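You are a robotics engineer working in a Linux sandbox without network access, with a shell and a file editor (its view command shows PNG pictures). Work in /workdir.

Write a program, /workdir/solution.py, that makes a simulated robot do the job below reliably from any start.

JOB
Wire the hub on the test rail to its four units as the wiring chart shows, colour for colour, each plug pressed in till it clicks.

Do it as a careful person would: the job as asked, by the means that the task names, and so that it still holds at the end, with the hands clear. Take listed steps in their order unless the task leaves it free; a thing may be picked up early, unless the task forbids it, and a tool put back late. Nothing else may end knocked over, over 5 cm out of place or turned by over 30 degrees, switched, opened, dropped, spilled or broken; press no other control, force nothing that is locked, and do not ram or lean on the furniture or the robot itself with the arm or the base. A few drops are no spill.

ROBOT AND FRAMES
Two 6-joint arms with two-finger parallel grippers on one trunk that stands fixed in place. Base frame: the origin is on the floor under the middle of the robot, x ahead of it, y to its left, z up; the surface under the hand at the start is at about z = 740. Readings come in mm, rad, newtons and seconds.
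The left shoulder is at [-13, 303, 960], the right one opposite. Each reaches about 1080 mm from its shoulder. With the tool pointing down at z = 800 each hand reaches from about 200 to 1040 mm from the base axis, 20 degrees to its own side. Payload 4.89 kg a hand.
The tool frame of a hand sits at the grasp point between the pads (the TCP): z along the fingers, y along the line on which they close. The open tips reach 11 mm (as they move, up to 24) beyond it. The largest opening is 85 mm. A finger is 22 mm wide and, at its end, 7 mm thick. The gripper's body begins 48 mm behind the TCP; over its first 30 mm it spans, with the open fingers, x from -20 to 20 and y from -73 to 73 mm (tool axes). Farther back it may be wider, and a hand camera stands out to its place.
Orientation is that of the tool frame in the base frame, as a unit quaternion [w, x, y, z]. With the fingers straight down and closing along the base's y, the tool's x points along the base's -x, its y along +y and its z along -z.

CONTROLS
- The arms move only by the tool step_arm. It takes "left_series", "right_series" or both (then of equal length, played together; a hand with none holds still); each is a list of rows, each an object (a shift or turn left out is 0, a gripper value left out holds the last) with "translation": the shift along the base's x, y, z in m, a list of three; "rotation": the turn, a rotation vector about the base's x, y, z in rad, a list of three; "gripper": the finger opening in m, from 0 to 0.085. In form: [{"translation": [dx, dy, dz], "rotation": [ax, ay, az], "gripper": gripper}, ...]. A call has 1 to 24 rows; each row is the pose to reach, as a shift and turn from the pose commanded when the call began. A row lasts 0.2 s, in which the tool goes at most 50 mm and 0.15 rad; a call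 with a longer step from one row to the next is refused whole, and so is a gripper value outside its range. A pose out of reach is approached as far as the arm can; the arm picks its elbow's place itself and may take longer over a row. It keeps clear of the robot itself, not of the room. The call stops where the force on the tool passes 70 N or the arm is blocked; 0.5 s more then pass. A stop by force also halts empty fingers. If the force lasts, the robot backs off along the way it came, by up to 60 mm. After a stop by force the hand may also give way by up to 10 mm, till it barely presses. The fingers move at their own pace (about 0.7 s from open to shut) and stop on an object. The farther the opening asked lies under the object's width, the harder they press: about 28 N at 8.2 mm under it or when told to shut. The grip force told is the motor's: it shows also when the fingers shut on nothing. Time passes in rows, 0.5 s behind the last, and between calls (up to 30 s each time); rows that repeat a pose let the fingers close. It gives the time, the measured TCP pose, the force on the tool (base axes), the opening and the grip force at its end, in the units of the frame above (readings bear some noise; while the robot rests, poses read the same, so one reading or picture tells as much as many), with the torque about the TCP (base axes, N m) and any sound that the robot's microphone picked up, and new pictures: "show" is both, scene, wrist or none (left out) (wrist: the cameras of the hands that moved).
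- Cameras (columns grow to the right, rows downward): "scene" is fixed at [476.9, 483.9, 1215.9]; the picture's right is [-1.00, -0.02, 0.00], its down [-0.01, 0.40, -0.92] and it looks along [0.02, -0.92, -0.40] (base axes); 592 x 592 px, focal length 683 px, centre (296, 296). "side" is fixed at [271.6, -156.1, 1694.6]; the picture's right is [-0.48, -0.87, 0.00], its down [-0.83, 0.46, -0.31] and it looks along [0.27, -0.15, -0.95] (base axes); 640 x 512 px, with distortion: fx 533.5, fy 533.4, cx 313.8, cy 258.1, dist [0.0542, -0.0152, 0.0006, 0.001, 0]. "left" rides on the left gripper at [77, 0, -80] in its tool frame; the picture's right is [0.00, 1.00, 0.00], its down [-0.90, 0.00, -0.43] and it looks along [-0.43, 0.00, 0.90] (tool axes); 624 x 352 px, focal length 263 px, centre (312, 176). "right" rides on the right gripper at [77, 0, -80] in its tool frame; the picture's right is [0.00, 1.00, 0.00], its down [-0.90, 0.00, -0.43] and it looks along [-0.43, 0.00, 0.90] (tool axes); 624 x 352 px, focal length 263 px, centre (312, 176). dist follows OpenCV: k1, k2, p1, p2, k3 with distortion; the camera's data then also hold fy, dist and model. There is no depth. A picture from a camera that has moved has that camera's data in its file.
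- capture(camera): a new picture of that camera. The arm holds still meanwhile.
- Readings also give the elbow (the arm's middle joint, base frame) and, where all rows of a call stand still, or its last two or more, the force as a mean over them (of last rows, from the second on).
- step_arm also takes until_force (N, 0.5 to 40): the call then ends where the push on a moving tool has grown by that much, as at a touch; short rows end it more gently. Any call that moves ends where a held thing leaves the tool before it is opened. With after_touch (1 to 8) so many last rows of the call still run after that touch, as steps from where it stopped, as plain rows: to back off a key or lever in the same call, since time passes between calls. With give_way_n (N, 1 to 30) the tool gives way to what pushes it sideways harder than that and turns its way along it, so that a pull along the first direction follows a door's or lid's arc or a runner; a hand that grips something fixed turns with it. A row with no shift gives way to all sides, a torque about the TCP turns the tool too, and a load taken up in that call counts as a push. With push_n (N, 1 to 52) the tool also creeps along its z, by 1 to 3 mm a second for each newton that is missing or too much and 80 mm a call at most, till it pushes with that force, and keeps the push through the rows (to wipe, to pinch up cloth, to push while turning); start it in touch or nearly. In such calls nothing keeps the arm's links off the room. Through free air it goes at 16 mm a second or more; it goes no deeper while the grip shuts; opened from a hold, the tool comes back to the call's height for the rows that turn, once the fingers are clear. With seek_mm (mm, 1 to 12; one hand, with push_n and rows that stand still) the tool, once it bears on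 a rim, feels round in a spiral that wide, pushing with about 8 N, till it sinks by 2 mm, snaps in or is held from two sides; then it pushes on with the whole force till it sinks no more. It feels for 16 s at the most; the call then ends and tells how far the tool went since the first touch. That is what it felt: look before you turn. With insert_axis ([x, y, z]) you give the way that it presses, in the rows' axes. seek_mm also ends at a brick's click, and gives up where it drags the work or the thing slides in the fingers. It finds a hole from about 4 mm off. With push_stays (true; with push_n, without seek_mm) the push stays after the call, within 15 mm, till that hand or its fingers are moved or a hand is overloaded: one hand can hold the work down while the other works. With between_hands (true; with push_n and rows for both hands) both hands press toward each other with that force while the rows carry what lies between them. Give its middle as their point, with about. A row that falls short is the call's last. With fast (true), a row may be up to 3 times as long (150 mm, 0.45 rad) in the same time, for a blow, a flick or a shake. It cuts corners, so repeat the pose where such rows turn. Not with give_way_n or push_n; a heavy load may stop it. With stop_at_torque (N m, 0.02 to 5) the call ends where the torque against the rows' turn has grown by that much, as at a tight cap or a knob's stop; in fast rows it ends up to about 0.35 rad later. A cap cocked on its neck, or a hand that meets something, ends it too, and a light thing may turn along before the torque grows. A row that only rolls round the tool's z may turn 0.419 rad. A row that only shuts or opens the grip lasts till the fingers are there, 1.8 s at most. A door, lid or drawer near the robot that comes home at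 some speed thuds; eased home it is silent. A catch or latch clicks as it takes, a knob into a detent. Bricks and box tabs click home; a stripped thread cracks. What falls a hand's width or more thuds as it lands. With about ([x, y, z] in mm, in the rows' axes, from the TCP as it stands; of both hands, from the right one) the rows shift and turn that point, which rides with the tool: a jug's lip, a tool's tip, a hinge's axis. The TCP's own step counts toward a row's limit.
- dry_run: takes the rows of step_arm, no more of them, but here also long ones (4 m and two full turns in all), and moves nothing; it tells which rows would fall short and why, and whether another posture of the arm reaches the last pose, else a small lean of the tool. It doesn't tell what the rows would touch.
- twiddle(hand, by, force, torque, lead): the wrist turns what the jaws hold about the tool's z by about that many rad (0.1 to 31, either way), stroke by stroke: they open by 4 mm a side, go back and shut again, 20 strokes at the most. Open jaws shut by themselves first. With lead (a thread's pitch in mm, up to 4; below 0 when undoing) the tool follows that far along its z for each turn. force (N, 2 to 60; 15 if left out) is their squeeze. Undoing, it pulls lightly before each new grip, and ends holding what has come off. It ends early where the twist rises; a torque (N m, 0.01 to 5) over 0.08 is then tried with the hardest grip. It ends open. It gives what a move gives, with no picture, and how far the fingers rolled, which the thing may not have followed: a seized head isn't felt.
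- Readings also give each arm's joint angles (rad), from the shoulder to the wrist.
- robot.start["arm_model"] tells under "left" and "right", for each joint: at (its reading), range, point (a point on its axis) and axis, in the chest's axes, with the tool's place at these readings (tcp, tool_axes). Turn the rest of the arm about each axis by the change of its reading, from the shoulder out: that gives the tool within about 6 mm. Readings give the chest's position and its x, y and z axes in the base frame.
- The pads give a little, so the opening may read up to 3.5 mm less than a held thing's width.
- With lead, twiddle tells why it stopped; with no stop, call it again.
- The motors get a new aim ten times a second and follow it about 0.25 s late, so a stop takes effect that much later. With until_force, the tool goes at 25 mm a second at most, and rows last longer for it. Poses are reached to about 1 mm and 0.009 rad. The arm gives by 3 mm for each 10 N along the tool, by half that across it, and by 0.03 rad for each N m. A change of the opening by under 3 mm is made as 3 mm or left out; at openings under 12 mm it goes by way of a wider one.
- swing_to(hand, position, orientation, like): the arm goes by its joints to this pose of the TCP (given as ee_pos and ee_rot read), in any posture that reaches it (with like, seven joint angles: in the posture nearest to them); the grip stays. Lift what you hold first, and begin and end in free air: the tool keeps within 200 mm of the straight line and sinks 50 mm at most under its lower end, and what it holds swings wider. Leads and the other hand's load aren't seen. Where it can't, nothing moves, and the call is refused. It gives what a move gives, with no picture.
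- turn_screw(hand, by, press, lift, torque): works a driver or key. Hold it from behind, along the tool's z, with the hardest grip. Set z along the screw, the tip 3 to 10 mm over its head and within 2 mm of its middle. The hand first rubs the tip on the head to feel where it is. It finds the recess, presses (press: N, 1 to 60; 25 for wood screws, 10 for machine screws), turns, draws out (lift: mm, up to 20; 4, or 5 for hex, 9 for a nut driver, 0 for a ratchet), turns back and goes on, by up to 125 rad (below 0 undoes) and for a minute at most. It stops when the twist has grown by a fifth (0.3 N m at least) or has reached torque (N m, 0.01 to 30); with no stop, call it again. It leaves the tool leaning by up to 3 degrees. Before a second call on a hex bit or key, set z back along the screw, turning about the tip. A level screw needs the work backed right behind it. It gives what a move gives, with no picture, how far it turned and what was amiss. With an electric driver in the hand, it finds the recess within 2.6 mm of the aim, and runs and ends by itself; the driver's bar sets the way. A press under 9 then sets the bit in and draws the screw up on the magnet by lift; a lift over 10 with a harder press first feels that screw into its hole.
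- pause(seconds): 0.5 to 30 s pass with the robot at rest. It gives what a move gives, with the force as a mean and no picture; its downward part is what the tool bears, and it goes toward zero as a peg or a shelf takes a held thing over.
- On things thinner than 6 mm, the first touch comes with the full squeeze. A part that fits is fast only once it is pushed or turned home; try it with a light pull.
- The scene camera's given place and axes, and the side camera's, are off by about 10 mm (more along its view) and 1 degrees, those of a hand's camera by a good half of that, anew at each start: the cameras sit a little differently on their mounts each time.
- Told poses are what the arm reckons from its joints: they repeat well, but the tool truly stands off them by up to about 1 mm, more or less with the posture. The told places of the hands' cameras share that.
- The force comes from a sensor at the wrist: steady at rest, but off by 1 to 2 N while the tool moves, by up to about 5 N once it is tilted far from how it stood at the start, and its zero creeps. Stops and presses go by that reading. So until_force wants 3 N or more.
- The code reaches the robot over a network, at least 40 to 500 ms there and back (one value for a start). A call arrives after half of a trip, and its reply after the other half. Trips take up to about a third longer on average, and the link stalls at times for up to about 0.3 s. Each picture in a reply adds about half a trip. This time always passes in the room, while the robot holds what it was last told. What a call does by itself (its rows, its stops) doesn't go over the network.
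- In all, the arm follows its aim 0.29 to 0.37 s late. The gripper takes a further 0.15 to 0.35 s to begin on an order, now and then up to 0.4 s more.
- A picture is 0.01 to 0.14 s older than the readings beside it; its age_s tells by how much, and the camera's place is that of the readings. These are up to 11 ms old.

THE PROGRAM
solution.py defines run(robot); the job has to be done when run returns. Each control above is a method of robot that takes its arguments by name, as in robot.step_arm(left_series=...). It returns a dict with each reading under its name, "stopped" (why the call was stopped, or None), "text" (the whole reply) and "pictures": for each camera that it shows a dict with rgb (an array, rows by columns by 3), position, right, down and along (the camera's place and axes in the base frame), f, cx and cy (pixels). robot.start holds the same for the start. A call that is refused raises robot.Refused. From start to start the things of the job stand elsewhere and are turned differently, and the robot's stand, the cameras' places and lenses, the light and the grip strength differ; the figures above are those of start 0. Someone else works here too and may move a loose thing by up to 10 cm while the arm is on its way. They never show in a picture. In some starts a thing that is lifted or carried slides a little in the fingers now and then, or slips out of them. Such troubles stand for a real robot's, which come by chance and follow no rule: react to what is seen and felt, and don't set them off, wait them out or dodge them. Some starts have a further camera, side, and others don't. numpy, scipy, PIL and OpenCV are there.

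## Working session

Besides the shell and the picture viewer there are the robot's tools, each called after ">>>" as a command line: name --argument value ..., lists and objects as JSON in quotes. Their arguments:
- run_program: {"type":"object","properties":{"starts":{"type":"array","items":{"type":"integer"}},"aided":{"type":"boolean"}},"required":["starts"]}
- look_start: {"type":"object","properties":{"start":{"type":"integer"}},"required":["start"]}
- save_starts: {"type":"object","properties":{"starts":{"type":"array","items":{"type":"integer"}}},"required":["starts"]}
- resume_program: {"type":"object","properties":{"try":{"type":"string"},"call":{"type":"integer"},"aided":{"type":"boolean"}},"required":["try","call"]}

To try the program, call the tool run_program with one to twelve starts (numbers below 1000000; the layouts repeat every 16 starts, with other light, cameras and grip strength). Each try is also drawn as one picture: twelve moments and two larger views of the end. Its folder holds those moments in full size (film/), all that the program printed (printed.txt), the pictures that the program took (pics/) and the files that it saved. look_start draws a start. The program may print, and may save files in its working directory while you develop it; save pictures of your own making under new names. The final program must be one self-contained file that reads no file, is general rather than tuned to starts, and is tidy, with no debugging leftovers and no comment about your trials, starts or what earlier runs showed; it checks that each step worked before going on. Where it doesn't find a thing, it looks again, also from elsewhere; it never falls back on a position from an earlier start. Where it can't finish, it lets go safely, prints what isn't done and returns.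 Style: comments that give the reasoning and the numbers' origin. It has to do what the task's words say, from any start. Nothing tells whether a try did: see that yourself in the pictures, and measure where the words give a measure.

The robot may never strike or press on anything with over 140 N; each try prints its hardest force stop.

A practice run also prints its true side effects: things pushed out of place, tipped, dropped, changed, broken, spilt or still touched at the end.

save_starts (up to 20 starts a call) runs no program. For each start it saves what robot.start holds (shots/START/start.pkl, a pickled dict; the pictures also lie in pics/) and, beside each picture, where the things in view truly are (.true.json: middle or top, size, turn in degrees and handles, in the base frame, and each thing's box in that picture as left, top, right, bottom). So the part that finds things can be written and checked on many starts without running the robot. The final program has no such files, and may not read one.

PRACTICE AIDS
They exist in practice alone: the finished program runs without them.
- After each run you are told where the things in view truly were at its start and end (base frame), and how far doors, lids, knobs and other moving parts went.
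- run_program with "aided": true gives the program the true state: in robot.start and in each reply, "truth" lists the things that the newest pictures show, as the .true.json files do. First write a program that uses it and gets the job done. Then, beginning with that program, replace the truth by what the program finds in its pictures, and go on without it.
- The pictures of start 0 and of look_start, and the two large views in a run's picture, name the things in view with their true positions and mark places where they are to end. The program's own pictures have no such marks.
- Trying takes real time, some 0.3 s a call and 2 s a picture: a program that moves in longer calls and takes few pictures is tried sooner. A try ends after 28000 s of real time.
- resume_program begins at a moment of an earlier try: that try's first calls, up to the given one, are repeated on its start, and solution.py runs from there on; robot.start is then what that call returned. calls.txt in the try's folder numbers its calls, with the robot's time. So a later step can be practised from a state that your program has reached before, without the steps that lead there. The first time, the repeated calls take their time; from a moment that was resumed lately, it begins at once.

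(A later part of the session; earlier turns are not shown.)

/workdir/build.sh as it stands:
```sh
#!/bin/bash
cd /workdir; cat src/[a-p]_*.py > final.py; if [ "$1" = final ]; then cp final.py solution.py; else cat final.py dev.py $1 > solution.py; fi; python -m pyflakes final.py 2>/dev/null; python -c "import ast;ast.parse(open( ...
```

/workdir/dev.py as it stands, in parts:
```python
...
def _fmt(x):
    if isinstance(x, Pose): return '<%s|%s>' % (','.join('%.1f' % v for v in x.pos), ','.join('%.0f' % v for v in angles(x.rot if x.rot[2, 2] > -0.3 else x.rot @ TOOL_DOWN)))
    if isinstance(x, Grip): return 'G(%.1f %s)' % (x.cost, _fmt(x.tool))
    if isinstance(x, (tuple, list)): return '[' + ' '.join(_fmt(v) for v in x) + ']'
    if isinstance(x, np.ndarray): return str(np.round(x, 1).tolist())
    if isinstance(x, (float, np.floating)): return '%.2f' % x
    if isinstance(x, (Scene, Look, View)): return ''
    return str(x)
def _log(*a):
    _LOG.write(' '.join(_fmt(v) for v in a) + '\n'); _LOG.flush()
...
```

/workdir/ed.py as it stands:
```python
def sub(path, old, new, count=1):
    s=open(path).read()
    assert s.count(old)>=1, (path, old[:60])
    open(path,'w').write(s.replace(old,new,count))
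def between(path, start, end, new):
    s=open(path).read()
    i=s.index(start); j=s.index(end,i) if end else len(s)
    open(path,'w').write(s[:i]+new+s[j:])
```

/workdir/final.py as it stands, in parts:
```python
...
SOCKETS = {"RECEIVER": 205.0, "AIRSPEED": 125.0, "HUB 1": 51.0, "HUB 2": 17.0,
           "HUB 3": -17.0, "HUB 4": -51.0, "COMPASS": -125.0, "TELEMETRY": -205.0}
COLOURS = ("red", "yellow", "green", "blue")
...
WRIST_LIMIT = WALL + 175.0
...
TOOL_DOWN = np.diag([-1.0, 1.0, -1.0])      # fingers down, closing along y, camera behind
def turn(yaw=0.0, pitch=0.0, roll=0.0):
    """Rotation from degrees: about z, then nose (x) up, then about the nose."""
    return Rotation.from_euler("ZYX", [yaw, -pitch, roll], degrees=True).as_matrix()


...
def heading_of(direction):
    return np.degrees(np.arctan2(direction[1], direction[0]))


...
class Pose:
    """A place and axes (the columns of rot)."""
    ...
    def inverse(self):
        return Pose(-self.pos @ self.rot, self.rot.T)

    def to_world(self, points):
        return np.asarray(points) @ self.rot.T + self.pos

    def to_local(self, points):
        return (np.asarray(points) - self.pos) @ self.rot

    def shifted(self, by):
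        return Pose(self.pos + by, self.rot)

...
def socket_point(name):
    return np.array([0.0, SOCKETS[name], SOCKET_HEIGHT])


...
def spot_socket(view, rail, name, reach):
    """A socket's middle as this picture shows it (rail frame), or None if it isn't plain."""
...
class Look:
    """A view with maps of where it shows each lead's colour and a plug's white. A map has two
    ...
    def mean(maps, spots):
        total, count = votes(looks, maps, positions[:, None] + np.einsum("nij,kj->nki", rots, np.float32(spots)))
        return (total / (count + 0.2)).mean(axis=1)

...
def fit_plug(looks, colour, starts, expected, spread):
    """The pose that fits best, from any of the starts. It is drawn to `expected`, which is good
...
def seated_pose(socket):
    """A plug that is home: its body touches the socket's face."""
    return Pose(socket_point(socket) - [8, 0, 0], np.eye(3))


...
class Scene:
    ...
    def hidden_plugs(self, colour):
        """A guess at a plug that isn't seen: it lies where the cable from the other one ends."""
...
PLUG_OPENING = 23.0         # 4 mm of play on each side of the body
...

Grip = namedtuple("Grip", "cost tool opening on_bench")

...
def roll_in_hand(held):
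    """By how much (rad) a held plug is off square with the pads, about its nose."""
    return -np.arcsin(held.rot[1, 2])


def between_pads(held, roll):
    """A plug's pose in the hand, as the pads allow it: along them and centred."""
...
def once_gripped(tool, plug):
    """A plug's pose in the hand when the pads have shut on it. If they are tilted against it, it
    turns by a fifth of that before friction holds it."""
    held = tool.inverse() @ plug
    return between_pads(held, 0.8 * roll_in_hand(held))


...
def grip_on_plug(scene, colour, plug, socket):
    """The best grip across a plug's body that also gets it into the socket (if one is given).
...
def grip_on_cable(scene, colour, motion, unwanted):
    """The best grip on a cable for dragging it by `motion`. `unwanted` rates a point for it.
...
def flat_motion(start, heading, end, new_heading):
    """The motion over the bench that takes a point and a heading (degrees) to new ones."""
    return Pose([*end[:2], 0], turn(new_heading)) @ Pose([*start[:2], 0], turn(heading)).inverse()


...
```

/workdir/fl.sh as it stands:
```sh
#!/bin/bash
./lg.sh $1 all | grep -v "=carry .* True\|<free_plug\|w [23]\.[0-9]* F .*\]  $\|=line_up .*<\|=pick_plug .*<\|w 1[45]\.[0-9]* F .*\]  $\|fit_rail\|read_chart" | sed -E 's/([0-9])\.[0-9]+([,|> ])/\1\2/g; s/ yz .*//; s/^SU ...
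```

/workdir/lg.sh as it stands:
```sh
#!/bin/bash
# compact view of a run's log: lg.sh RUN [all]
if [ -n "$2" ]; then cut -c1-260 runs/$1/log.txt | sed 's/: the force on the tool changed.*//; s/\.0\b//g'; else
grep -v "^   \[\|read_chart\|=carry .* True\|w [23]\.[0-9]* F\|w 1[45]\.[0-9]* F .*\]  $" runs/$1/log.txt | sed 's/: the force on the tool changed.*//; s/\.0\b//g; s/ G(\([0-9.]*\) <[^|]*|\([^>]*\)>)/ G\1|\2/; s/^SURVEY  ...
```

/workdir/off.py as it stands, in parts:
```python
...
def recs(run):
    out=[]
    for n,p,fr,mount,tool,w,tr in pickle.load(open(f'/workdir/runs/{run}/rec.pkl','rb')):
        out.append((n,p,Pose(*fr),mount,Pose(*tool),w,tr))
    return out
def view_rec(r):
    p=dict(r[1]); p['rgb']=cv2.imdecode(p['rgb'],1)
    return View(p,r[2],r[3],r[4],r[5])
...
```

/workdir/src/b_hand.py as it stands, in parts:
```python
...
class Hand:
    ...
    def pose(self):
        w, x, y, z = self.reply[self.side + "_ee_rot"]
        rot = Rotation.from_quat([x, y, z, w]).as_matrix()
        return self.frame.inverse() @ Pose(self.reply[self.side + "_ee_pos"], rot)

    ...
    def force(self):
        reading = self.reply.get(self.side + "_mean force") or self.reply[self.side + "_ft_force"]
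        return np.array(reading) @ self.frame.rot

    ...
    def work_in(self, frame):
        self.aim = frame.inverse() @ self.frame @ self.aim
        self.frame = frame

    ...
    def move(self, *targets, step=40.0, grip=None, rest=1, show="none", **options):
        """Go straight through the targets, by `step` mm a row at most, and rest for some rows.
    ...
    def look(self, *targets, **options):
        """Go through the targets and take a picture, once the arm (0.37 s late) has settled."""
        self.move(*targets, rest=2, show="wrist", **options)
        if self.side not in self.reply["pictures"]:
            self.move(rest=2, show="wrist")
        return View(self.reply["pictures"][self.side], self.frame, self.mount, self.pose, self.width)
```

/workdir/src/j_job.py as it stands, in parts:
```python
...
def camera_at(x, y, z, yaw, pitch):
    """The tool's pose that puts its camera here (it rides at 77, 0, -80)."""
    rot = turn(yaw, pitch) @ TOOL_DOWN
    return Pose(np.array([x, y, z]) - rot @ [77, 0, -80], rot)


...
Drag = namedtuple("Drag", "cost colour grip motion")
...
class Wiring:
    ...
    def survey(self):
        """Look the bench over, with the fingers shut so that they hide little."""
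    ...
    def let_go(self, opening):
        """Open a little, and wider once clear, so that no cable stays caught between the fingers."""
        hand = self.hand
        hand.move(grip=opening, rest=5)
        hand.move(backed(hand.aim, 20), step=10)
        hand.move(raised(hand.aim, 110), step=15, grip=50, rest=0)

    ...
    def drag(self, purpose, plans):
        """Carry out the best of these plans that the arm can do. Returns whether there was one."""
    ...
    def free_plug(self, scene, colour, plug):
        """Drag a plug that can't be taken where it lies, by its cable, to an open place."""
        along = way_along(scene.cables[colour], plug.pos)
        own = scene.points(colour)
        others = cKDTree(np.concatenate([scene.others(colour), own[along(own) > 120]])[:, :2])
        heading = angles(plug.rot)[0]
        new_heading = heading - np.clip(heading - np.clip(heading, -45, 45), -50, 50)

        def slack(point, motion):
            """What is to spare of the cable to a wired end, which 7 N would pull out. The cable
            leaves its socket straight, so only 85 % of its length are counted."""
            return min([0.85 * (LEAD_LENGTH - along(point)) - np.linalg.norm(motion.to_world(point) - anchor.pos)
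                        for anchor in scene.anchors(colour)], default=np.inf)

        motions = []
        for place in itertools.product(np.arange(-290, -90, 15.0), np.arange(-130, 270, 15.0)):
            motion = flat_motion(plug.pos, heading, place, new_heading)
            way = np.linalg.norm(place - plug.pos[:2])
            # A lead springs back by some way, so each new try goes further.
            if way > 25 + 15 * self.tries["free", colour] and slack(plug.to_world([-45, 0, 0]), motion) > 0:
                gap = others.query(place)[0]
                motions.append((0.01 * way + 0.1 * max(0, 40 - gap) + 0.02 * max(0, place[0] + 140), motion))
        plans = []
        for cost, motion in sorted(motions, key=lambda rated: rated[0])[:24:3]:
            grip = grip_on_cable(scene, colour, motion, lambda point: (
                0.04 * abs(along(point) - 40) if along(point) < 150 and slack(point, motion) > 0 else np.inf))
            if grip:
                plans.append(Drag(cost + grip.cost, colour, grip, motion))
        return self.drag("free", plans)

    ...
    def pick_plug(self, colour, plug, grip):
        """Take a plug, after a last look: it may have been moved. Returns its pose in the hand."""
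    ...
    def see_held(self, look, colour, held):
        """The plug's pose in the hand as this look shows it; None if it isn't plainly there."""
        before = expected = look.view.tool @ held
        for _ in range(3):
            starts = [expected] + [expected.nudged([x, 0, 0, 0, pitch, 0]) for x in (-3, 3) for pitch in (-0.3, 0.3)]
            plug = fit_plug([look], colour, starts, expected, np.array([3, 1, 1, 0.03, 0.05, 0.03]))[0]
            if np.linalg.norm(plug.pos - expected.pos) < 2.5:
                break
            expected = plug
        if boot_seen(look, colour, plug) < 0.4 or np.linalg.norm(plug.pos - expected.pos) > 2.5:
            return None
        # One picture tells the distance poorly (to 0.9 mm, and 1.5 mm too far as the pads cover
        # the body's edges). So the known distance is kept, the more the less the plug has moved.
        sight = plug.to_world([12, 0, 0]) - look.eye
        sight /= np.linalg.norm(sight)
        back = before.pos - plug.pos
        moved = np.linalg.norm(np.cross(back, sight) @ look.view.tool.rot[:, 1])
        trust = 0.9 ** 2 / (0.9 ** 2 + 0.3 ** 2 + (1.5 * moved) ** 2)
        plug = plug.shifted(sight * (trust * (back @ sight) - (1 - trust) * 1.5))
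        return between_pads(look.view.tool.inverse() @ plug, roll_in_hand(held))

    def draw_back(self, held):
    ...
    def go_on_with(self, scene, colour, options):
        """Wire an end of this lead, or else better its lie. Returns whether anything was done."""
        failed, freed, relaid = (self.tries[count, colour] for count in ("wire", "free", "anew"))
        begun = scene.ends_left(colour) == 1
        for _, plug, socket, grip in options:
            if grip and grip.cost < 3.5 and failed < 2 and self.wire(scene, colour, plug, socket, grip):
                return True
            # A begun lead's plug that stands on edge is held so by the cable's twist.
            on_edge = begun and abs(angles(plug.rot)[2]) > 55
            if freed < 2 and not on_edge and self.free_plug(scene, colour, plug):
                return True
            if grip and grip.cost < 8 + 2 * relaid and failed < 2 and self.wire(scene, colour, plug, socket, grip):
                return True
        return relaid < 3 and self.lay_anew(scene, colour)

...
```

```bash
cd /workdir; cp final.py keep/final_026.py; python sm.py 026; grep -h "END real" runs/026*/log.txt | cut -c1-60 | tr '\n' ';'; echo; cat > t32.py <<'E'
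from off import *
import sys
run,sock=sys.argv[1],sys.argv[2]
R=recs(run); last=None
for i,r in enumerate(R):
    for t in r[6] or []:
        if 'lead plug' in t['name'] and np.linalg.norm(r[2].to_local(t['centre'])-seated_pose(sock).pos)<9:
            k=(t['centre'],t['yaw'],t['tilt'],t['foot_top_z'])
            if k!=last: print(i,r[0],k)
            last=k
E
python t32.py 026_start36 "HUB 1" | tail -12;  python t32.py 026_start46 "HUB 1" | tail -12; ./fl.sh 026_start36 | grep -v "^L" | cut -c1-120 | tail -32
```

```text
026_start33 d d[cannot] d[cannot] r>H2! d r>REC! g>H1! g>COM! b>TEL! b>H4! y>AIR! free:y y>H3! 546.
026_start34 d d d d r>H2! r>REC! g>H1! g>COM! y>AIR! y>H3! b>TEL! b>H4x! 489.
026_start36 d d d d g>H1[line] y>AIR! y>H3! g>COM(3.3)! g>H1! r>H2! free:r free:r lay_anew POP b>TEL! b>H4! r>H2! r>REC! 724.
026_start38 d d d d r>H2! d d r>REC[cannot]~ free:r r>REC[cannot]~ free:r r>REC(2.8)! g>H1x! g>COM! y>AIR! y>H3! free:b b>TEL! free:b b>H4! 849.
026_start42 d d d d r>H2x! r>REC! y>AIR! y>H3! g>COM! g>H1xx! b>TELxx! b>H4! 540.
026_start43 d d d d r>H2[carry] r>H2xxxxxx! r>RECx! y>H3! y>AIRx! g>H1! g>COMx! b>TEL! b>H4! 635.
026_start44 d d d d r>H2! r>REC(3.2)[pick] free:r r>REC! g>H1! g>COM! y>AIR! y>H3! b>TEL! b>H4! 558.
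026_start46 d d d d y>AIR! y>H3! g>H1! g>COM! free:r free:r r>H2! d free:r lay_anew POP d r>H2! d r>REC!24 b>TEL! b>H4! 827.
END real 546.03 MB 278 grip [39.50];END real 489.32 MB 287 grip [28.50];END real 724.92 MB 384 grip [26.70];END real 849.15 MB 437 grip [31.50];END real 540.98 MB 279 grip [37.70];END real 635.21 MB 300 grip [32.70];END real 558.39 MB 288 grip [35.60];END real 827.97 MB 402 grip [26.50];
87 258 ([679.0, -219.0, 794.0], -89.0, 90, [789.0, 799.0])
110 326 ([677.0, -220.0, 793.0], -81.0, 94, [787.0, 799.0])
118 351 ([677.0, -220.0, 793.0], -82.0, 93, [787.0, 799.0])
63 193 ([679.0, -219.0, 794.0], -90.0, 88, [789.0, 800.0])
71 211 ([679.0, -219.0, 794.0], -89.0, 88, [789.0, 800.0])
72 227 ([679.0, -219.0, 794.0], -89.0, 89, [789.0, 800.0])
115 346 ([678.0, -220.0, 794.0], -83.0, 92, [788.0, 799.0])
123 367 ([678.0, -219.0, 794.0], -86.0, 92, [788.0, 799.0])
152 446 ([678.0, -220.0, 794.0], -82.0, 92, [788.0, 799.0])
    call 113 t 330 <-186,-96,34|-10,-3,-2> w 15 F [0, -1, 2]  8 
 >wire 130  yellow <-176,140,5|-9> AIRSPEED G(0 <-183,141,24|-9,2,0>)
  =press 153 CLICK
 >wire 164  yellow <-119,237,5|68> HUB 3 G(0 <-122,230,24|68,2,0>)
  =press 187 CLICK
 >wire 198  green <-169,-108,15|-45,2,-2> COMPASS G(3 <-172,-95,36|-41,13,-18>)
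    call 206 t 561 <-173,-95,36|-40,13,-19> w 16 F [-0, -1, 0.4]  
  =press 219 CLICK
 >wire 230  green <-212,-175,5|-106> HUB 1 G(0 <-209,-164,26|-106,12,0>)
  =press 253 CLICK
 >wire 264  red <-179,17,5|19> HUB 2 G(1 <-193,12,26|19,22,0>)
  =press 286 CLICK
 >free_plug 297  red <-30,-46,6|-16,-3,15>
 >drag 298 G(8 <-100,-26,26|-15,30,0>)
    call 302 t 786 <-102,-25,30|-16,30,0> w 16 F [-0, -0, 1.6]  5 
 >free_plug 313  red <-25,-46,5|-18,-4,11>
 >drag 314 G(10 <-75,-29,26|-18,30,-0>)
    call 320 t 833 <-74,-29,27|-19,30,1> w 6 F [-0, 2, 2.8]  
    call 321 t 835 <-82,-34,34|-18,30,1> w 6 F [0, 2, 1.6]  4 
 >lay_anew 332  red
    call 341 t 879 <-34,15,68|-1,12,-1> w 15 F [-0, -0, -0.1]  pop
 >lay_down 341 <-202,230,26|0,12,0> <-40,17,99|-1,12,0> <-242,230,316|0,12,0>
 >wire 357  blue <-177,45,5|-8> TELEMETRY G(2 <-183,52,28|-8,2,-16>)
    call 366 t 956 <-183,51,27|-7,1,-16> w 16 F [-0, -1, 0.3]  
  =press 381 CLICK
 >wire 392  blue <-199,-57,5|104> HUB 4 G(0 <-197,-64,24|104,2,-0>)
  =press 415 CLICK
 >wire 426  red <-244,132,5|-42> HUB 2 G(0 <-250,137,24|-42,2,0>)
  =press 449 CLICK
 >wire 460  red <-217,157,5|109> RECEIVER G(0 <-215,150,24|109,2,0>)
  =press 482 CLICK
END real 724 MB 384 grip [26.70]
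```

```bash
cd /workdir; cat x4.py | head -30; tail -2 runs/026_start36/calls.txt; grep fit_rail runs/026_start36/log.txt
```

```text
def _run(robot):
    import re
    src=open('/dev/null')
    job = Wiring(robot); H = job.hand
    H.work_in(Pose([686.5, -269.7, 740], np.eye(3))); H.wrist_limit = WRIST_LIMIT
    held = Pose([-7.0,0.0,24.5], turn(0,-12,0) @ TOOL_DOWN)
    f = robot.step_arm
    def g(**kw):
        d = robot.dry_run(right_series=kw['right_series'])
        print('DRY', {k: v for k, v in d.items() if k != 'pictures'})
        r = f(**kw)
        print('REPLY', r['text'][:700], list(r))
        return r
    robot.step_arm = g
    print(job.carry('COMPASS', held, True), _fmt(H.pose), _fmt(H.aim))
    print(robot.start.get('arm_model', {}).get('right'))
492 1256.2 s step_arm
493 1258.4 s step_arm
    fit_rail_and_mount [<686.5,-269.8,739.2|-0,-0,0> [0.9, 4.8, 0.4] [-1.3, -2.3, 8.0] 50 0.09]
```

```bash
cd /workdir; cat > x5.py <<'E'

def _run(robot):
    job = Wiring(robot); H = job.hand
    H.work_in(Pose([686.5, -269.8, 739.2], np.eye(3))); H.wrist_limit = WRIST_LIMIT; H.mount = np.array([0.9, 4.8, 0.4, -.0013, -.0023, .008])
    job.chart = {'red': ['RECEIVER', 'HUB 2'], 'yellow': ['AIRSPEED', 'HUB 3'], 'green': ['HUB 1', 'COMPASS'], 'blue': ['HUB 4', 'TELEMETRY']}
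    job.seated = {s: c for c in job.chart for s in job.chart[c]}
    def tr(tag):
        T = H.reply.get('truth') or []
        print(tag, [(t['centre'], t['yaw'], t['tilt']) for t in T if t['name'] == 'green lead plug' and t['centre'][1] > -300], H.pose.pos.round(1), H.force.round(1), H.reply.get('heard'))
    scene = job.survey()
    plug = seated_pose('HUB 1')
    grip = grip_on_plug(scene, 'green', plug, None)
    print(_fmt(grip))
    held = job.pick_plug('green', plug, grip); H.look(); tr('gripped')
    for k in range(4):
        H.look(H.aim.shifted([1.2, 0, 0])); tr('push')
    H.move(H.aim.shifted([H.pose.pos[0] - H.aim.pos[0], 0, 0]), step=1.5, rest=2)
    job.let_go(PLUG_OPENING); H.look(camera_at(-160, 20, 220, 0, 10)); tr('released')
    held = job.pick_plug('green', plug, grip); H.look(); tr('gripped')
    for k in range(9):
        H.look(H.aim.shifted([-0.7, 0, 0])); tr('pull')
E
./build.sh x5.py
```

```text
(no output)
```

>>> resume_program --try "026_start36" --call 493 --aided true

```text
start 36: the program ran to its end; ended at 1336 s after 42 calls; force stops 0; side effects: rail green lead b is still touched; picture: runs/027_start36/film.png
truly, at the start (base frame, mm): red signal lead middle [541.0, -344.0, 744.0]; red lead plug middle [607.0, -273.0, 745.0], turned -57.0 degrees; red lead plug middle [633.0, -314.0, 745.0], turned -57.0 degrees; yellow signal lead middle [525.0, -117.0, 743.0]; yellow lead plug middle [620.0, -99.0, 745.0], turned -94.0 degrees; yellow lead plug middle [617.0, -147.0, 745.0], turned -94.0 degrees; green signal lead middle [477.0, -363.0, 743.0]; green lead plug middle [567.0, -396.0, 745.0], turned -124.0 degrees; green lead plug middle [539.0, -437.0, 745.0], turned -126.0 degrees; blue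 signal lead middle [578.0, -215.0, 743.0]; blue lead plug middle [668.0, -179.0, 745.0], turned -83.0 degrees; blue lead plug middle [674.0, -227.0, 745.0], turned -83.0 degrees; tail servo middle [587.0, 78.0, 762.0], turned 0.0 degrees; tail servo middle [587.0, 130.0, 762.0], turned 0.0 degrees; servo arm middle [487.0, 181.0, 759.0], turned -90.0 degrees; thumb nut middle [487.0, 235.0, 764.0], turned -90.0 degrees
truly, at the end (base frame, mm): red signal lead middle [598.0, -159.0, 775.0]; red lead plug middle [679.0, -65.0, 794.0], turned -88.0 degrees; red lead plug middle [679.0, -252.0, 794.0], turned -91.0 degrees; yellow signal lead middle [611.0, -218.0, 771.0]; yellow lead plug middle [679.0, -287.0, 794.0], turned -90.0 degrees; yellow lead plug middle [679.0, -145.0, 794.0], turned -89.0 degrees; green signal lead middle [618.0, -306.0, 773.0]; green lead plug middle [679.0, -394.0, 794.0], turned -94.0 degrees; green lead plug middle [672.0, -219.0, 793.0], turned -84.0 degrees; blue signal lead middle [593.0, -397.0, 779.0]; blue lead plug middle [679.0, -321.0, 794.0], turned -90.0 degrees; blue lead plug middle [679.0, -475.0, 794.0], turned -91.0 degrees; wiring chart middle [834.0, -210.0, 873.0], turned -89.0 degrees; tail servo middle [587.0, 78.0, 762.0], turned 0.0 degrees; tail servo middle [587.0, 130.0, 762.0], turned 0.0 degrees; servo arm middle [487.0, 289.0, 759.0], turned -90.0 degrees
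G(0.6 <-19.2,51.0,69.7|0,12,0>)
gripped [([677.0, -220.0, 793.0], -84.0, 94)] [-18.5  48.6  69.9] [-1.1 -0.1 -0. ] None
push [([677.0, -220.0, 793.0], -84.0, 94)] [-18.5  48.6  69.9] [-4.  -0.6  0.6] None
push [([677.0, -220.0, 793.0], -84.0, 93)] [-18.4  48.6  69.9] [-7.1 -1.2  1.2] None
push [([678.0, -220.0, 793.0], -84.0, 93)] [-17.8  48.4  70.1] [-11.3  -2.3   2.2] None
push [([678.0, -220.0, 793.0], -84.0, 93)] [-17.8  48.4  70. ] [-14.2  -2.5   4.4] None
released [([678.0, -220.0, 793.0], -83.0, 93)] [-70.2  19.9 154.7] [-1.3 -0.  -0.4] None
gripped [([678.0, -220.0, 793.0], -84.0, 94)] [-20.8  48.5  69.8] [-1.7 -2.8 -0.2] None
pull [([678.0, -220.0, 793.0], -84.0, 94)] [-20.8  48.5  69.8] [-1.7 -2.8 -0.2] None
pull [([678.0, -220.0, 793.0], -84.0, 94)] [-20.9  48.5  69.7] [ 2.  -3.3 -0.2] None
pull [([678.0, -220.0, 793.0], -84.0, 94)] [-20.9  48.5  69.7] [ 2.1 -3.4 -0.3] None
pull [([678.0, -220.0, 793.0], -84.0, 94)] [-20.9  48.5  69.7] [ 5.1 -2.9 -0.3] None
pull [([677.0, -220.0, 793.0], -84.0, 94)] [-21.3  48.6  69.5] [ 6.8 -2.4 -0.2] None
pull [([677.0, -220.0, 793.0], -84.0, 94)] [-22.3  48.4  69.3] [ 6.8 -2.3 -0.3] None
pull [([673.0, -219.0, 793.0], -84.0, 93)] [-25.9  49.   69.3] [ 2.8 -1.9  0.1] pop
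pull [([673.0, -219.0, 793.0], -84.0, 94)] [-26.2  49.   69.3] [-2.   0.1 -0.5] None
pull [([672.0, -219.0, 793.0], -84.0, 94)] [-26.3  49.   69.3] [-1.9  0.3 -0.4] None
```

```bash
cd /workdir; for s in 43 42; do grep "fit_rail\|press\|line_up\|pick_plug\|spot\|>wire\|lay_down\|carry.*False\|changed" runs/026_start$s/log.txt | sed 's/\.0\b//g; s/ G(.*//; s/ w 1.*//' | cut -c1-150 | awk '/fit_rail/{print;next} />wire/{if(b~/miss|False/)printf "%s",b; b=""} {b=b $0 "\n"} END{if(b~/miss/)printf "%s",b}' ; done
```

```text
    fit_rail_and_mount [<687,-268.7,740.1|0,-0,0> [0.8, 0.3, 4.4] [-8.5, 5.5, -4.6] 47 0.08]
 >wire 97  red <-179.5,34.9,5|-12,-0,0> HUB 2
  =pick_plug 106 <-6.7,-0.2,21|-0,-2,5>
  =carry 107 False
 >wire 118  red <-180.3,34.6,5|-8,-0,0> HUB 2
  =pick_plug 127 <-6.6,-0.2,21.1|0,-2,5>
  =line_up 130 [<-7.2,-0.2,22.5|-0,1,5> <-14.8,15.3,76.7|0,-1,5>]
  =press 144 miss -6.4:2 -5.9:6 -5.6:9 -5.1:12 -3.7:11 -3.2:15 -2.7:18 -2.3:20 -2.1:23 -1.5:29 yz [-0.5, 0.1] [-0.8, 2.9]
  =line_up 148 [<-7.4,-0.2,22.4|0,-4,5> <-16.9,15.5,76|-0,4,5>]
  =press 162 miss -6.3:2 -6.2:4 -5.5:9 -5.2:12 -4.8:14 -3.1:15 -2.8:18 -2.7:21 -2.3:23 -1.1:27 yz [-0.7, 0.7] [0.3, 0.9]
  =line_up 166 [<-7.1,-0.2,22.5|0,-7,5> <-17.8,15.3,75.6|-1,7,5>]
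  =press 173 miss -6.6:2 -6.5:7 -6.5:13 yz [0.2, 0.3] [-0.3, 2.9]
  =line_up 175 [<-7.6,-0.2,22.2|-0,-4,6> <-17,15.1,75.7|-0,4,6>]
  =press 184 miss -5.9:3 -5.7:4 -5.2:9 -4.8:12 -4.7:16 yz [-0.4, 0.8] [-1.2, 2.2]
  =line_up 186 [<-7.5,-0.2,22.2|-0,-6,5> <-17.7,15.4,75.7|-0,6,5>]
  =press 195 miss -5.1:4 -4.8:6 -4.6:10 -4.8:16 yz [0.7, -0.1] [-1.6, 1.4]
  =line_up 197 [<-7.2,-0.2,22.4|-0,-6,5> <-17.5,15.4,75.7|-0,6,5>]
  =press 205 miss -6.3:6 -6.2:10 -6.1:16 yz [0.8, 0.4] [-1.9, 3.5]
  =line_up 207 [<-7.1,-0.1,22.5|0,-7,2> <-17.8,16.3,75.6|-0,7,2>]
  =press 218 CLICK -6.5:3 -6.2:7 -5.5:11 -5.1:13 -3.2:12 -2.9:13 0.6:9 yz [-0.7, -0.5] [0.2, -1]
 >wire 229  red <-93.6,134.4,5|57,-0,0> RECEIVER
  =pick_plug 238 <-5.9,-0,19.8|0,-2,0>
  =line_up 240 [<-5.7,-0,20.4|0,1,0> <-13.3,205.1,74.6|0,-1,0>]
  =press 248 miss -6.4:3 -6.1:6 -6:10 -5.8:12 yz [-0.2, 0.1] [-1.9, 3]
  =line_up 250 [<-5.7,-0,20.4|0,0,0> <-13.5,205.1,74.6|0,-0,0>]
  =press 261 CLICK -6.8:3 -6.4:6 -5.9:9 -5:10 -3.8:11 -3.3:13 0:7 yz [-0.5, 0.6] [0.6, -0.1]
 >wire 305  yellow <-178.1,113.3,5|87,-0,0> AIRSPEED
  =pick_plug 314 <-6.8,-0,19.9|0,-2,0>
  =line_up 317 [<-6.2,-0,20.7|0,1,0> <-13.7,125.1,74.9|0,-1,0>]
  =press 326 miss -5.9:5 -5.6:9 -5.4:11 -5.1:14 yz [-0.4, -0.1] [-2.4, 0.8]
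  =line_up 328 [<-6.3,-0,20.9|0,3,0> <-13,125.1,75.4|0,-3,0>]
  =press 339 CLICK -6.7:3 -5.9:5 -5.7:9 -5.5:12 -4.3:14 -2.8:13 0.3:9 yz [-0.7, 0.7] [-0.2, -1.5]
 >wire 384  green <-200.1,-95.3,6.9|-98,-2,9> COMPASS
  =pick_plug 393 <-6.2,0,19.2|0,-3,-1>
  =line_up 396 [<-6.3,0,19.5|-0,-1,-1> <-14.5,-124.8,73.8|0,1,-1>]
  =press 403 miss -6.7:5 -6.5:7 -6:13 yz [-0.2, 0.6] [-1.1, 2]
  =line_up 405 [<-6.3,0,19.8|0,-0,-1> <-14.5,-124.9,74|0,0,-1>]
  =press 415 CLICK -7.3:3 -6.7:5 -6.4:7 -5.9:13 -4.3:11 -3.5:14 -0.6:10 yz [-0.3, 1.4] [-0.7, 0.5]
    fit_rail_and_mount [<687,-268.6,741.1|0,-0,0> [-2.7, -5.4, -5.1] [1.4, -8, -4.3] 51 0.11]
 >wire 97  red <-177.4,-94.6,5|-6,-0,0> HUB 2
  =pick_plug 106 <-6.7,0,19.3|0,-2,-0>
  =line_up 109 [<-6.8,0,19.2|0,-1,-0> <-15.1,17.1,73.4|0,1,-0>]
  =press 117 miss -7:4 -6.6:7 -6.5:10 -6.3:13 yz [-0.5, -0] [-2.2, 3]
  =line_up 119 [<-6.9,0,19|-0,-1,-0> <-15.2,17.1,73.2|0,1,-0>]
  =press 130 CLICK -6.7:5 -6.4:7 -6.2:10 -5.6:13 -4:11 -3.4:14 -0:8 yz [-0.6, 1.4] [-0.6, -1.4]
 >wire 274  green <-156.2,-0.4,5|85,-0,0> HUB 1
  =pick_plug 283 <-6.9,0,19.3|0,-2,-0>
  =line_up 286 [<-5.8,0,19.5|0,-1,-0> <-14.3,51.2,73.4|0,1,-0>]
  =press 294 miss -6.7:3 -6.3:6 -5.9:10 -5.7:13 yz [-0.3, 0.1] [-1.5, 2.3]
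  =line_up 296 [<-6,0,19.3|-0,-1,-0> <-14.3,51.1,73.4|0,1,-0>]
  =press 304 miss -6.4:4 -6.2:7 -6.1:10 -5.7:13 yz [-0.7, 1.2] [-1.9, 2.4]
  =line_up 306 [<-6.1,0,19.1|0,-1,-0> <-14.3,51.1,73.3|0,1,-0>]
  =press 317 CLICK -7:2 -6.3:5 -6:9 -5.8:12 -3.8:11 -2.8:14 0.2:9 yz [-0.7, -0.6] [-0.6, -1.3]
 >wire 328  blue <-193.8,14.6,5|-21,-0,0> TELEMETRY
  =pick_plug 337 <-6.3,0.4,23.9|0,-2,-12>
  =line_up 341 [<-6,0.4,22.9|0,-2,-12> <-14.8,-200.5,76.6|0,2,-12>]
  =press 350 miss -7.5:2 -7.2:3 -6.7:6 -6.4:10 -5.7:15 -5.5:19 yz [-0.7, 1.1] [-0.7, 2.8]
  =line_up 352 [<-5.5,0.4,22.8|0,-3,-12> <-14.5,-200.7,76.4|1,3,-12>]
  =press 359 miss -7.9:2 -7.8:7 -7.7:10 -7.5:15 yz [-0.3, 0.4] [0.4, 2]
  =line_up 361 [<-5.5,0.4,22.4|-0,1,-12> <-13.1,-200.7,76.4|-0,-1,-12>]
  =press 371 CLICK -6.6:5 -6.5:8 -6.2:11 -4.4:11 -4.1:13 -0.6:8 yz [-0.6, 0.2] [0.7, 0.9]
```

```bash
cd /workdir; cat > t33.py <<'E'
from off import *
import re,os
from multiprocessing import Pool
def pose_of(s):
    p,a=s.split('|'); return Pose([float(x) for x in p.split(',')],turn(*[float(x) for x in a.split(',')])@TOOL_DOWN)
def one(run):
    R=recs(run); out=[]; k=0
    for l in open(f'runs/{run}/log.txt'):
        m=re.search(r'>wire \d+ +(\w+) <.*?> (\w+ ?\d?) G',l)
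        if m: col,sock,k=m[1],m[2].strip(),0
        m=re.search(r'=line_up (\d+) \[<(.*?)> <(.*?)>',l)
        if m: n,held,home=int(m[1]),pose_of(m[2]),pose_of(m[3])
        m=re.search(r'=press \d+ (\w+) .*yz \[(.*?)\] \[(.*?)\]',l)
        if m:
            if k==0:
                r=[r for r in R if r[0]<=n][-1]; v=view_rec(r); L=Look(v)
                e=v.tool@held
                p=fit_plug([L],col,[e],e,np.array([3,1,1,.03,.05,.03]))[0]
                nose=v.tool.to_local(p.to_world([11,0,0]))[1]-held.to_world([11,0,0])[1]
                sp=spot_socket(v,Pose(np.zeros(3),np.eye(3)),sock,2.5)
                sp=np.zeros(3)*np.nan if sp is None else sp-socket_point(sock)
                first=[run,sock,m[1]=='CLICK',nose,sp[1],r[2].pos[1]+269.7,home.pos[1],float(m[3].split(',')[0])]
            if m[1]=='CLICK' and k<4: out.append(first+[float(m[2].split(',')[0])+home.pos[1]-first[6], float(m[2].split(',')[1])+[0,-1,1,0][k]])
            k+=1
    return out
runs=[os.path.basename(os.path.dirname(f)) for a in ('024','025','026') for f in sorted(glob.glob(f'runs/{a}*/rec.pkl'))]
with Pool(2) as P: D=sum(P.map(one,runs,1),[])
pickle.dump(D,open('/tmp/t33.pkl','wb'))
for run in runs:
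    d=[x for x in D if x[0]==run and x[1]!='TELEMETRY']; A=np.array([x[2:] for x in d],float)
    print(run,'first %d/%d'%(A[:,0].sum(),len(A)),'nose %.2f±%.2f spot %.2f rail %.2f final y %.2f±%.2f z %.2f±%.2f'%(A[:,1].mean(),A[:,1].std(),np.nanmean(A[:,2]),A[0,3],A[:,6].mean(),A[:,6].std(),A[:,7].mean(),A[:,7].std()))
A=np.array([x[2:] for x in D if x[1]!='TELEMETRY'],float); A=A[~np.isnan(A).any(1)]
X=np.c_[A[:,1],A[:,2],np.ones(len(A))]; c=np.linalg.lstsq(X,A[:,6],rcond=None)[0]; print(c,A[:,6].std(),(A[:,6]-X@c).std())
for s in SOCKETS:
    B=np.array([x[2:] for x in D if x[1]==s],float); print(s,'%d/%d'%(B[:,0].sum(),len(B)),np.nanmean(B[:,[1,2,6,7]],0).round(2))
E
OMP_NUM_THREADS=1 OPENBLAS_NUM_THREADS=1 python t33.py | tail -32
```

```text
024_start13 first 4/7 nose 1.12±0.11 spot 0.24 rail 1.26 final y -0.59±0.12 z 0.01±0.20
024_start6 first 8/9 nose 0.97±0.20 spot 0.02 rail 0.56 final y -0.42±0.21 z -0.07±0.27
024_start7 first 6/7 nose -0.05±0.21 spot -0.07 rail -0.99 final y 0.44±0.10 z 0.03±0.13
024_start8 first 7/7 nose 0.61±0.22 spot -0.03 rail 0.55 final y -0.29±0.20 z 0.21±0.18
025_start32 first 7/7 nose -0.38±0.11 spot 0.17 rail -1.52 final y 0.79±0.26 z 0.13±0.22
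025_start34 first 7/8 nose 0.11±0.20 spot -0.19 rail 0.60 final y -0.10±0.24 z -0.21±0.08
025_start35 first 6/7 nose 0.47±0.26 spot 0.08 rail -0.13 final y -0.04±0.12 z 0.16±0.26
025_start36 first 8/8 nose 0.52±0.36 spot -0.05 rail -0.27 final y 0.02±0.13 z -0.19±0.32
025_start37 first 8/8 nose 0.14±0.19 spot 0.14 rail -0.32 final y 0.19±0.11 z 0.10±0.58
025_start41 first 6/7 nose 0.24±0.15 spot 0.07 rail 0.05 final y -0.07±0.10 z 0.09±0.33
025_start43 first 6/7 nose 1.53±0.34 spot 0.05 rail 1.02 final y -0.54±0.20 z -0.17±0.39
025_start47 first 6/7 nose -0.11±0.21 spot -0.05 rail 0.07 final y 0.23±0.14 z -0.01±0.12
026_start33 first 7/7 nose 0.43±0.15 spot 0.15 rail -0.85 final y -0.20±0.11 z 0.13±0.31
026_start34 first 6/7 nose 0.13±0.19 spot -0.13 rail 0.51 final y -0.10±0.21 z -0.23±0.20
026_start36 first 8/8 nose 0.73±0.41 spot 0.03 rail -0.11 final y -0.15±0.11 z -0.15±0.18
026_start38 first 6/7 nose -0.49±0.19 spot -0.12 rail -0.72 final y 0.61±0.19 z -0.16±0.30
026_start42 first 5/7 nose 1.09±0.21 spot 0.31 rail 1.13 final y -0.74±0.17 z 0.24±0.19
026_start43 first 3/6 nose 1.43±0.19 spot 0.09 rail 0.97 final y -0.67±0.20 z 0.03±0.39
026_start44 first 7/7 nose -0.12±0.16 spot 0.01 rail -0.03 final y 0.07±0.12 z 0.04±0.29
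026_start46 first 8/8 nose 0.54±0.20 spot 0.14 rail 0.04 final y -0.27±0.16 z 0.16±0.54
[-0.58243066  0.06399057  0.16541399] 0.4248966405946167 0.2558814620784509
RECEIVER 18/20 [ 0.43  0.1  -0.05  0.01]
AIRSPEED 18/20 [ 0.68  0.1  -0.12  0.01]
HUB 1 17/21 [ 0.45  0.05 -0.12  0.08]
HUB 2 21/24 [ 0.24  0.04 -0.05  0.  ]
HUB 3 18/20 [ 0.61  0.02 -0.12  0.08]
HUB 4 18/20 [ 0.43  0.02 -0.16 -0.16]
COMPASS 19/21 [ 0.32 -0.02 -0.02  0.01]
TELEMETRY 17/20 [ 0.34 -0.05 -0.15  0.39]
```

```bash
cd /workdir; for f in runs/02[02456]_*/log.txt; do awk -v f=$f '/>wire/{if(k)print f,b; k=0;b=""} /=pick_plug.*</{s=$0; sub(/.*,/,"",s); sub(/>/,"",s); if((s>=2||s<=-2)&&s>-11){k=1;b="roll " s}} /=press/{if(k){t=$0; sub(/ yz.*/,"",t); n=split(t,a," "); b=b " | " a[3] " " a[n]}} END{if(k)print f,b}' $f; done | cut -c6-170; echo; grep -h "=pick_plug.*,-1[1-5]>" -B1 runs/02[456]*/log.txt | grep call | sed 's/.* w //; s/ F.*//' | tr '\n' ' '
```

```text
020_start1/log.txt roll -16 | CLICK 0.2:10
020_start1/log.txt roll -15
020_start1/log.txt roll -16 | CLICK -0.6:7
020_start12/log.txt roll -15 | CLICK 0.5:9
020_start14/log.txt roll -15 | CLICK -0.6:8
020_start2/log.txt roll 7 | CLICK -0.2:9
020_start2/log.txt roll -16 | CLICK 0.4:7
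020_start4/log.txt roll -16 | CLICK 0.6:8
022_start10/log.txt roll -13 | miss -5.2:16 | miss -6.1:14 | miss -5.9:15 | miss -6.9:17 | miss -7.8:15 | miss -7.0:14
022_start10/log.txt roll -13 | miss -5.7:15 | CLICK -0.5:9
022_start11/log.txt roll -2 | CLICK -0.8:8
022_start11/log.txt roll 5 | CLICK -1.0:8
022_start11/log.txt roll -12 | CLICK 0.2:9
022_start13/log.txt roll -2 | CLICK -0.6:8
022_start13/log.txt roll -12 | CLICK 0.3:7
022_start15/log.txt roll 5 | CLICK -0.1:9
022_start15/log.txt roll -12 | miss -6.2:13 | CLICK -0.5:9
022_start6/log.txt roll 4 | miss -5.4:13 | CLICK -0.5:8
022_start7/log.txt roll -12 | miss -5.0:13 | miss -5.3:26 | miss -5.6:14 | miss -6.1:14 | miss -7.1:14 | miss -5.9:20
022_start7/log.txt roll -13 | miss -5.8:17 | miss -5.5:26 | miss -6.1:13 | miss -6.4:14 | miss -6.5:13 | miss -6.4:15
022_start7/log.txt roll -12 | CLICK 0.5:8
022_start8/log.txt roll -13 | miss -5.6:16 | miss -5.3:15 | miss -5.6:12 | miss -5.5:18 | miss -5.3:18 | miss -6.7:17
022_start8/log.txt roll 5 | miss -5.1:13 | miss -4.6:20 | miss -6.1:13 | CLICK 0.8:10
022_start9/log.txt roll 4 | CLICK -2.4:9
022_start9/log.txt roll -12 | CLICK -0.3:7
024_start13/log.txt roll -2 | CLICK -1.0:8
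024_start13/log.txt roll 5 | miss -5.9:13 | CLICK 0.8:19
024_start13/log.txt roll -13 | CLICK -0.1:9
024_start6/log.txt roll -13 | CLICK 0.3:8
024_start6/log.txt roll 5 | CLICK 0.4:8
024_start7/log.txt roll -12 | CLICK 0.1:10
024_start8/log.txt roll -13 | miss -5.7:25 | miss -7.2:13 | miss -6.0:14 | miss -6.4:16 | miss -5.9:14 | miss -5.7:14
024_start8/log.txt roll -12 | CLICK -0.4:8
025_start32/log.txt roll -12 | CLICK -0.9:7
025_start34/log.txt roll -12 | miss -5.5:13 | CLICK -0.0:8
025_start35/log.txt roll -12 | CLICK -0.6:8
025_start36/log.txt roll -12 | CLICK 0.4:9
025_start37/log.txt roll -12 | CLICK -0.5:10
025_start41/log.txt roll -13 | miss -6.1:14 | CLICK -0.4:12
025_start43/log.txt roll -12 | CLICK -0.5:9
025_start47/log.txt roll -12 | CLICK -0.6:9
026_start33/log.txt roll -12 | CLICK 0.1:9
026_start34/log.txt roll -13 | CLICK 0.5:10
026_start36/log.txt roll -14 | CLICK -0.2:8
026_start36/log.txt roll -13 | CLICK 0.6:8
026_start38/log.txt roll 5 | CLICK 0.2:9
026_start38/log.txt roll -12 | CLICK -0.7:9
026_start38/log.txt roll 5 | CLICK -0.3:8
026_start42/log.txt roll -12 | miss -5.5:19 | miss -7.5:15 | CLICK -0.6:8
026_start43/log.txt roll 5
026_start43/log.txt roll 5 | miss -1.5:29 | miss -1.1:27 | miss -6.5:13 | miss -4.7:16 | miss -4.8:16 | miss -6.1:16 | CLICK 0.6:9
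026_start43/log.txt roll -12 | CLICK -0.1:10
026_start44/log.txt roll -12 | CLICK -0.4:8
026_start46/log.txt roll -12 | CLICK 0.1:7
026_start46/log.txt roll -12 | CLICK 0.1:9

15.60 15.60 16.10 16.00 16.00 15.80 16.00 15.90 16.00 16.10 16.00 16.10 15.80 16.00 16.00 16.00 16.00 16.00 15.80 16.10 16.00 15.70 16.00 
```

```bash
cd /workdir; python - <<'E'
from ed import *
sub('src/j_job.py','''        return between_pads(look.view.tool.inverse() @ plug, roll_in_hand(held))
''','''        seen = look.view.tool.inverse() @ plug
        centred = between_pads(seen, roll_in_hand(held))
        # The pads centre the plug. If it still shows aside, half of that is the camera's error,
        # which puts the socket aside just as much; keeping it in the plug's place cancels it.
        aside = seen.to_world([11, 0, 0])[1] - centred.to_world([11, 0, 0])[1]
        return centred.shifted([0, np.clip(aside / 2, -1, 1), 0])
''')
sub('src/i_plan.py','''    turns by a fifth of that before friction holds it."""
    held = tool.inverse() @ plug
    return between_pads(held, 0.8 * roll_in_hand(held))''','''    turns toward them by 3 degrees before friction holds it."""
    held = tool.inverse() @ plug
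    roll = roll_in_hand(held)
    return between_pads(held, roll - np.clip(roll, -np.radians(3), np.radians(3)))''')
sub('src/j_job.py','''            if grip:
                plans.append(Drag(''','''            if grip and grip.cost < CROWDED:
                plans.append(Drag(''')
sub('src/i_plan.py','''Grip = namedtuple(''','''# A grip's cost is about the number of points of other things, 4 mm apart, that the fingers meet.
ROOMY, CROWDED = 3.5, 6.0

Grip = namedtuple(''')
sub('src/j_job.py',"grip.cost < 3.5 and","grip.cost < ROOMY and")
sub('src/j_job.py',"grip.cost < 8 + 2 * relaid","grip.cost < CROWDED + 2 * relaid")
E
./build.sh; awk 'length>110{c++} END{print c}' final.py; awk 'length>110{print FILENAME":"FNR": "$0}' src/[a-p]_*.py | cut -c1-175
```

```text
29
src/a_base.py:79:         return Pose(self.pos + share * (other.pos - self.pos), spin(share * swing_between(self, other)) @ self.rot)
src/b_hand.py:11:         lengths = np.linalg.norm(end.pos - start.pos) / step, np.linalg.norm(swing_between(start, end)) / swing
src/d_rail.py:43:     scores = np.float32([socket_match(view, guess, np.array([x, 0, SOCKET_HEIGHT]), span, 0, 2)[0] for x in xs])
src/d_rail.py:53:             total += cv2.warpAffine(scores, np.float32([[1, 0, -2 * dy], [0, 1, -dx / 1.5]]), scores.shape[::-1])
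src/d_rail.py:95:             pixels = [view.project(pose.to_world(point), cameras[view]) - pixel for view, point, pixel in seen]
src/d_rail.py:99:         fit = least_squares(misses, unknowns, loss="soft_l1", f_scale=0.4, x_scale=[1, 1, 1, .01, .01, .01, 1, 1, 1, 1])
src/e_leads.py:50:         maps[colour] = np.clip(strength / np.linalg.norm(full), 0, 1) * np.clip((hue_match - 0.9) / 0.06, 0, 1)
src/e_leads.py:64:             cv2.fillConvexPoly(self.clear, cv2.convexHull(np.int32(view.project(view.tool.to_world(finger)))), 0)
src/e_leads.py:113:             agreement = np.where(in_work_area(points) & (count > 2.5), total / (count + 0.6), 0) - 0.0005 * heights
src/e_leads.py:134:         total, count = votes(looks, maps, positions[:, None] + np.einsum("nij,kj->nki", rots, np.float32(spots)))
src/e_leads.py:157:     likeness = plug_likeness(looks, colour, positions, rots) * (positions[:, 2] > 2) - 0.1 * abs(rots[:, 2, 0])
src/f_fit.py:51:         self.values = np.float32(np.linalg.pinv(np.transpose([PAINT[colour], WHITE])) @ look.light[mask > 0].T)
src/f_fit.py:53:         knots = np.unique(np.concatenate([np.floor(cell) + d for d in itertools.product((0, 1), (0, 1))]), axis=0)
src/f_fit.py:100:             pose = pose.shifted(max(0, -1 - pose.to_world(PLUG_CORNERS)[:, 2].min()) * UP)     # not in the bench
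src/g_chart.py:24:             lines += [(view.on_level([run.start, row], -1e3)[1], colour) for run, in runs if 2 <= run.stop - run.start <= 14]
src/h_scene.py:64:             np.linalg.norm(other.pose.pos - s.pose.pos) < 9.5 and other.misfit < s.misfit for other in sightings)]
src/i_plan.py:141:         cost = crowding(tool, PLUG_OPENING, points) + 0.05 * lean + 0.3 * np.sqrt(abs(tilt)) + 0.25 * max(0, 7 - overlap)
src/i_plan.py:270:                 trouble += 10 * max(0, 1.3 - np.hypot(x / ARCH_REACH, (y - (a + b) / 2) / (abs(a - b) / 2 + 15)))
src/j_job.py:60:                 rails.append(search_rail(views[-1], rail, 30, 30, np.arange(-3, 3.1, 0.5), np.arange(-12, 13, 2.0))[0])
src/j_job.py:62:             if sightings >= 25 and miss < 0.5 and abs(mount[:3]).max() < 25 and abs(rail.pos[2] - BENCH_GUESS) < 15:
src/j_job.py:164:             return min([0.85 * (LEAD_LENGTH - along(point)) - np.linalg.norm(motion.to_world(point) - anchor.pos)
src/j_job.py:194:         grip = grip._replace(tool=flat_motion(plug.pos, angles(plug.rot)[0], now.pos, angles(now.rot)[0]) @ grip.tool)
src/j_job.py:204:             starts = [expected] + [expected.nudged([x, 0, 0, 0, pitch, 0]) for x in (-3, 3) for pitch in (-0.3, 0.3)]
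src/j_job.py:252:             near = np.linalg.norm(front.pos - hand.aim.pos) < 2.5 and np.linalg.norm(swing_between(hand.aim, front)) < 0.08
src/j_job.py:283:         for side, up, share in [(0, 0, 1), (0, -1, 1), (0, 1, 1), (0, 0, 1.2), (-1, 0, 1), (1, 0, 1), (0, 0, 0.5)]:
src/j_job.py:295:         if hand.move(*way, step=10, until_force=SNAG) and hand.move(raised(spot, 18), step=10, until_force=SNAG):
src/j_job.py:329:         plans = [(grip_on_plug(scene, colour, plug, None), plug) for plug in scene.anchors(colour) or scene.loose[colour]]
src/j_job.py:333:             if grip.cost < 10 and hand.can_go(raised(grip.tool, 100), grip.tool, raised(grip.tool, 100), high, spot):
src/j_job.py:371:             if grip and grip.cost < CROWDED + 2 * relaid and failed < 2 and self.wire(scene, colour, plug, socket, grip):
```

```bash
cd /workdir; cat > x6.py <<'E'

ROUNDS = 50
_find_chart = Wiring.find_chart
def _shuffle(self):
    _find_chart(self)
    rng = np.random.default_rng(int(abs(self.hand.robot.start['right_ee_pos'][0]) * 1000 + abs(self.hand.frame.pos[0]) * 1e4))
    self.lanes = {}
    for colour in rng.permutation(COLOURS):
        colour = str(colour)
        scene = self.survey()
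        cable, plugs = scene.cables[colour], scene.loose[colour] + scene.hidden_plugs(colour)
        if not plugs: continue
        ends = np.array([p.pos for p in plugs]); bend = cable[cKDTree(ends).query(cable)[0].argmax()]
        heading = heading_of(ends.mean(axis=0) - bend)
        for _ in range(8):
            h = rng.uniform(-45, 45); mid = np.array([rng.uniform(-260, -115), rng.uniform(-200, 200)])
            motion = flat_motion(bend, heading, mid - 65 * turn(h)[:2, 0], h)
            grip = grip_on_cable(scene, colour, motion, lambda point: 0.06 * np.linalg.norm(point - bend))
            if grip and self.drag('x', [Drag(0, colour, grip, motion)]): break
    self.lanes = None; self.tries.clear()
    _log(' >SHUFFLED', _N[0])
Wiring.find_chart = _shuffle
E
./build.sh x6.py
```

```text
(no output)
```

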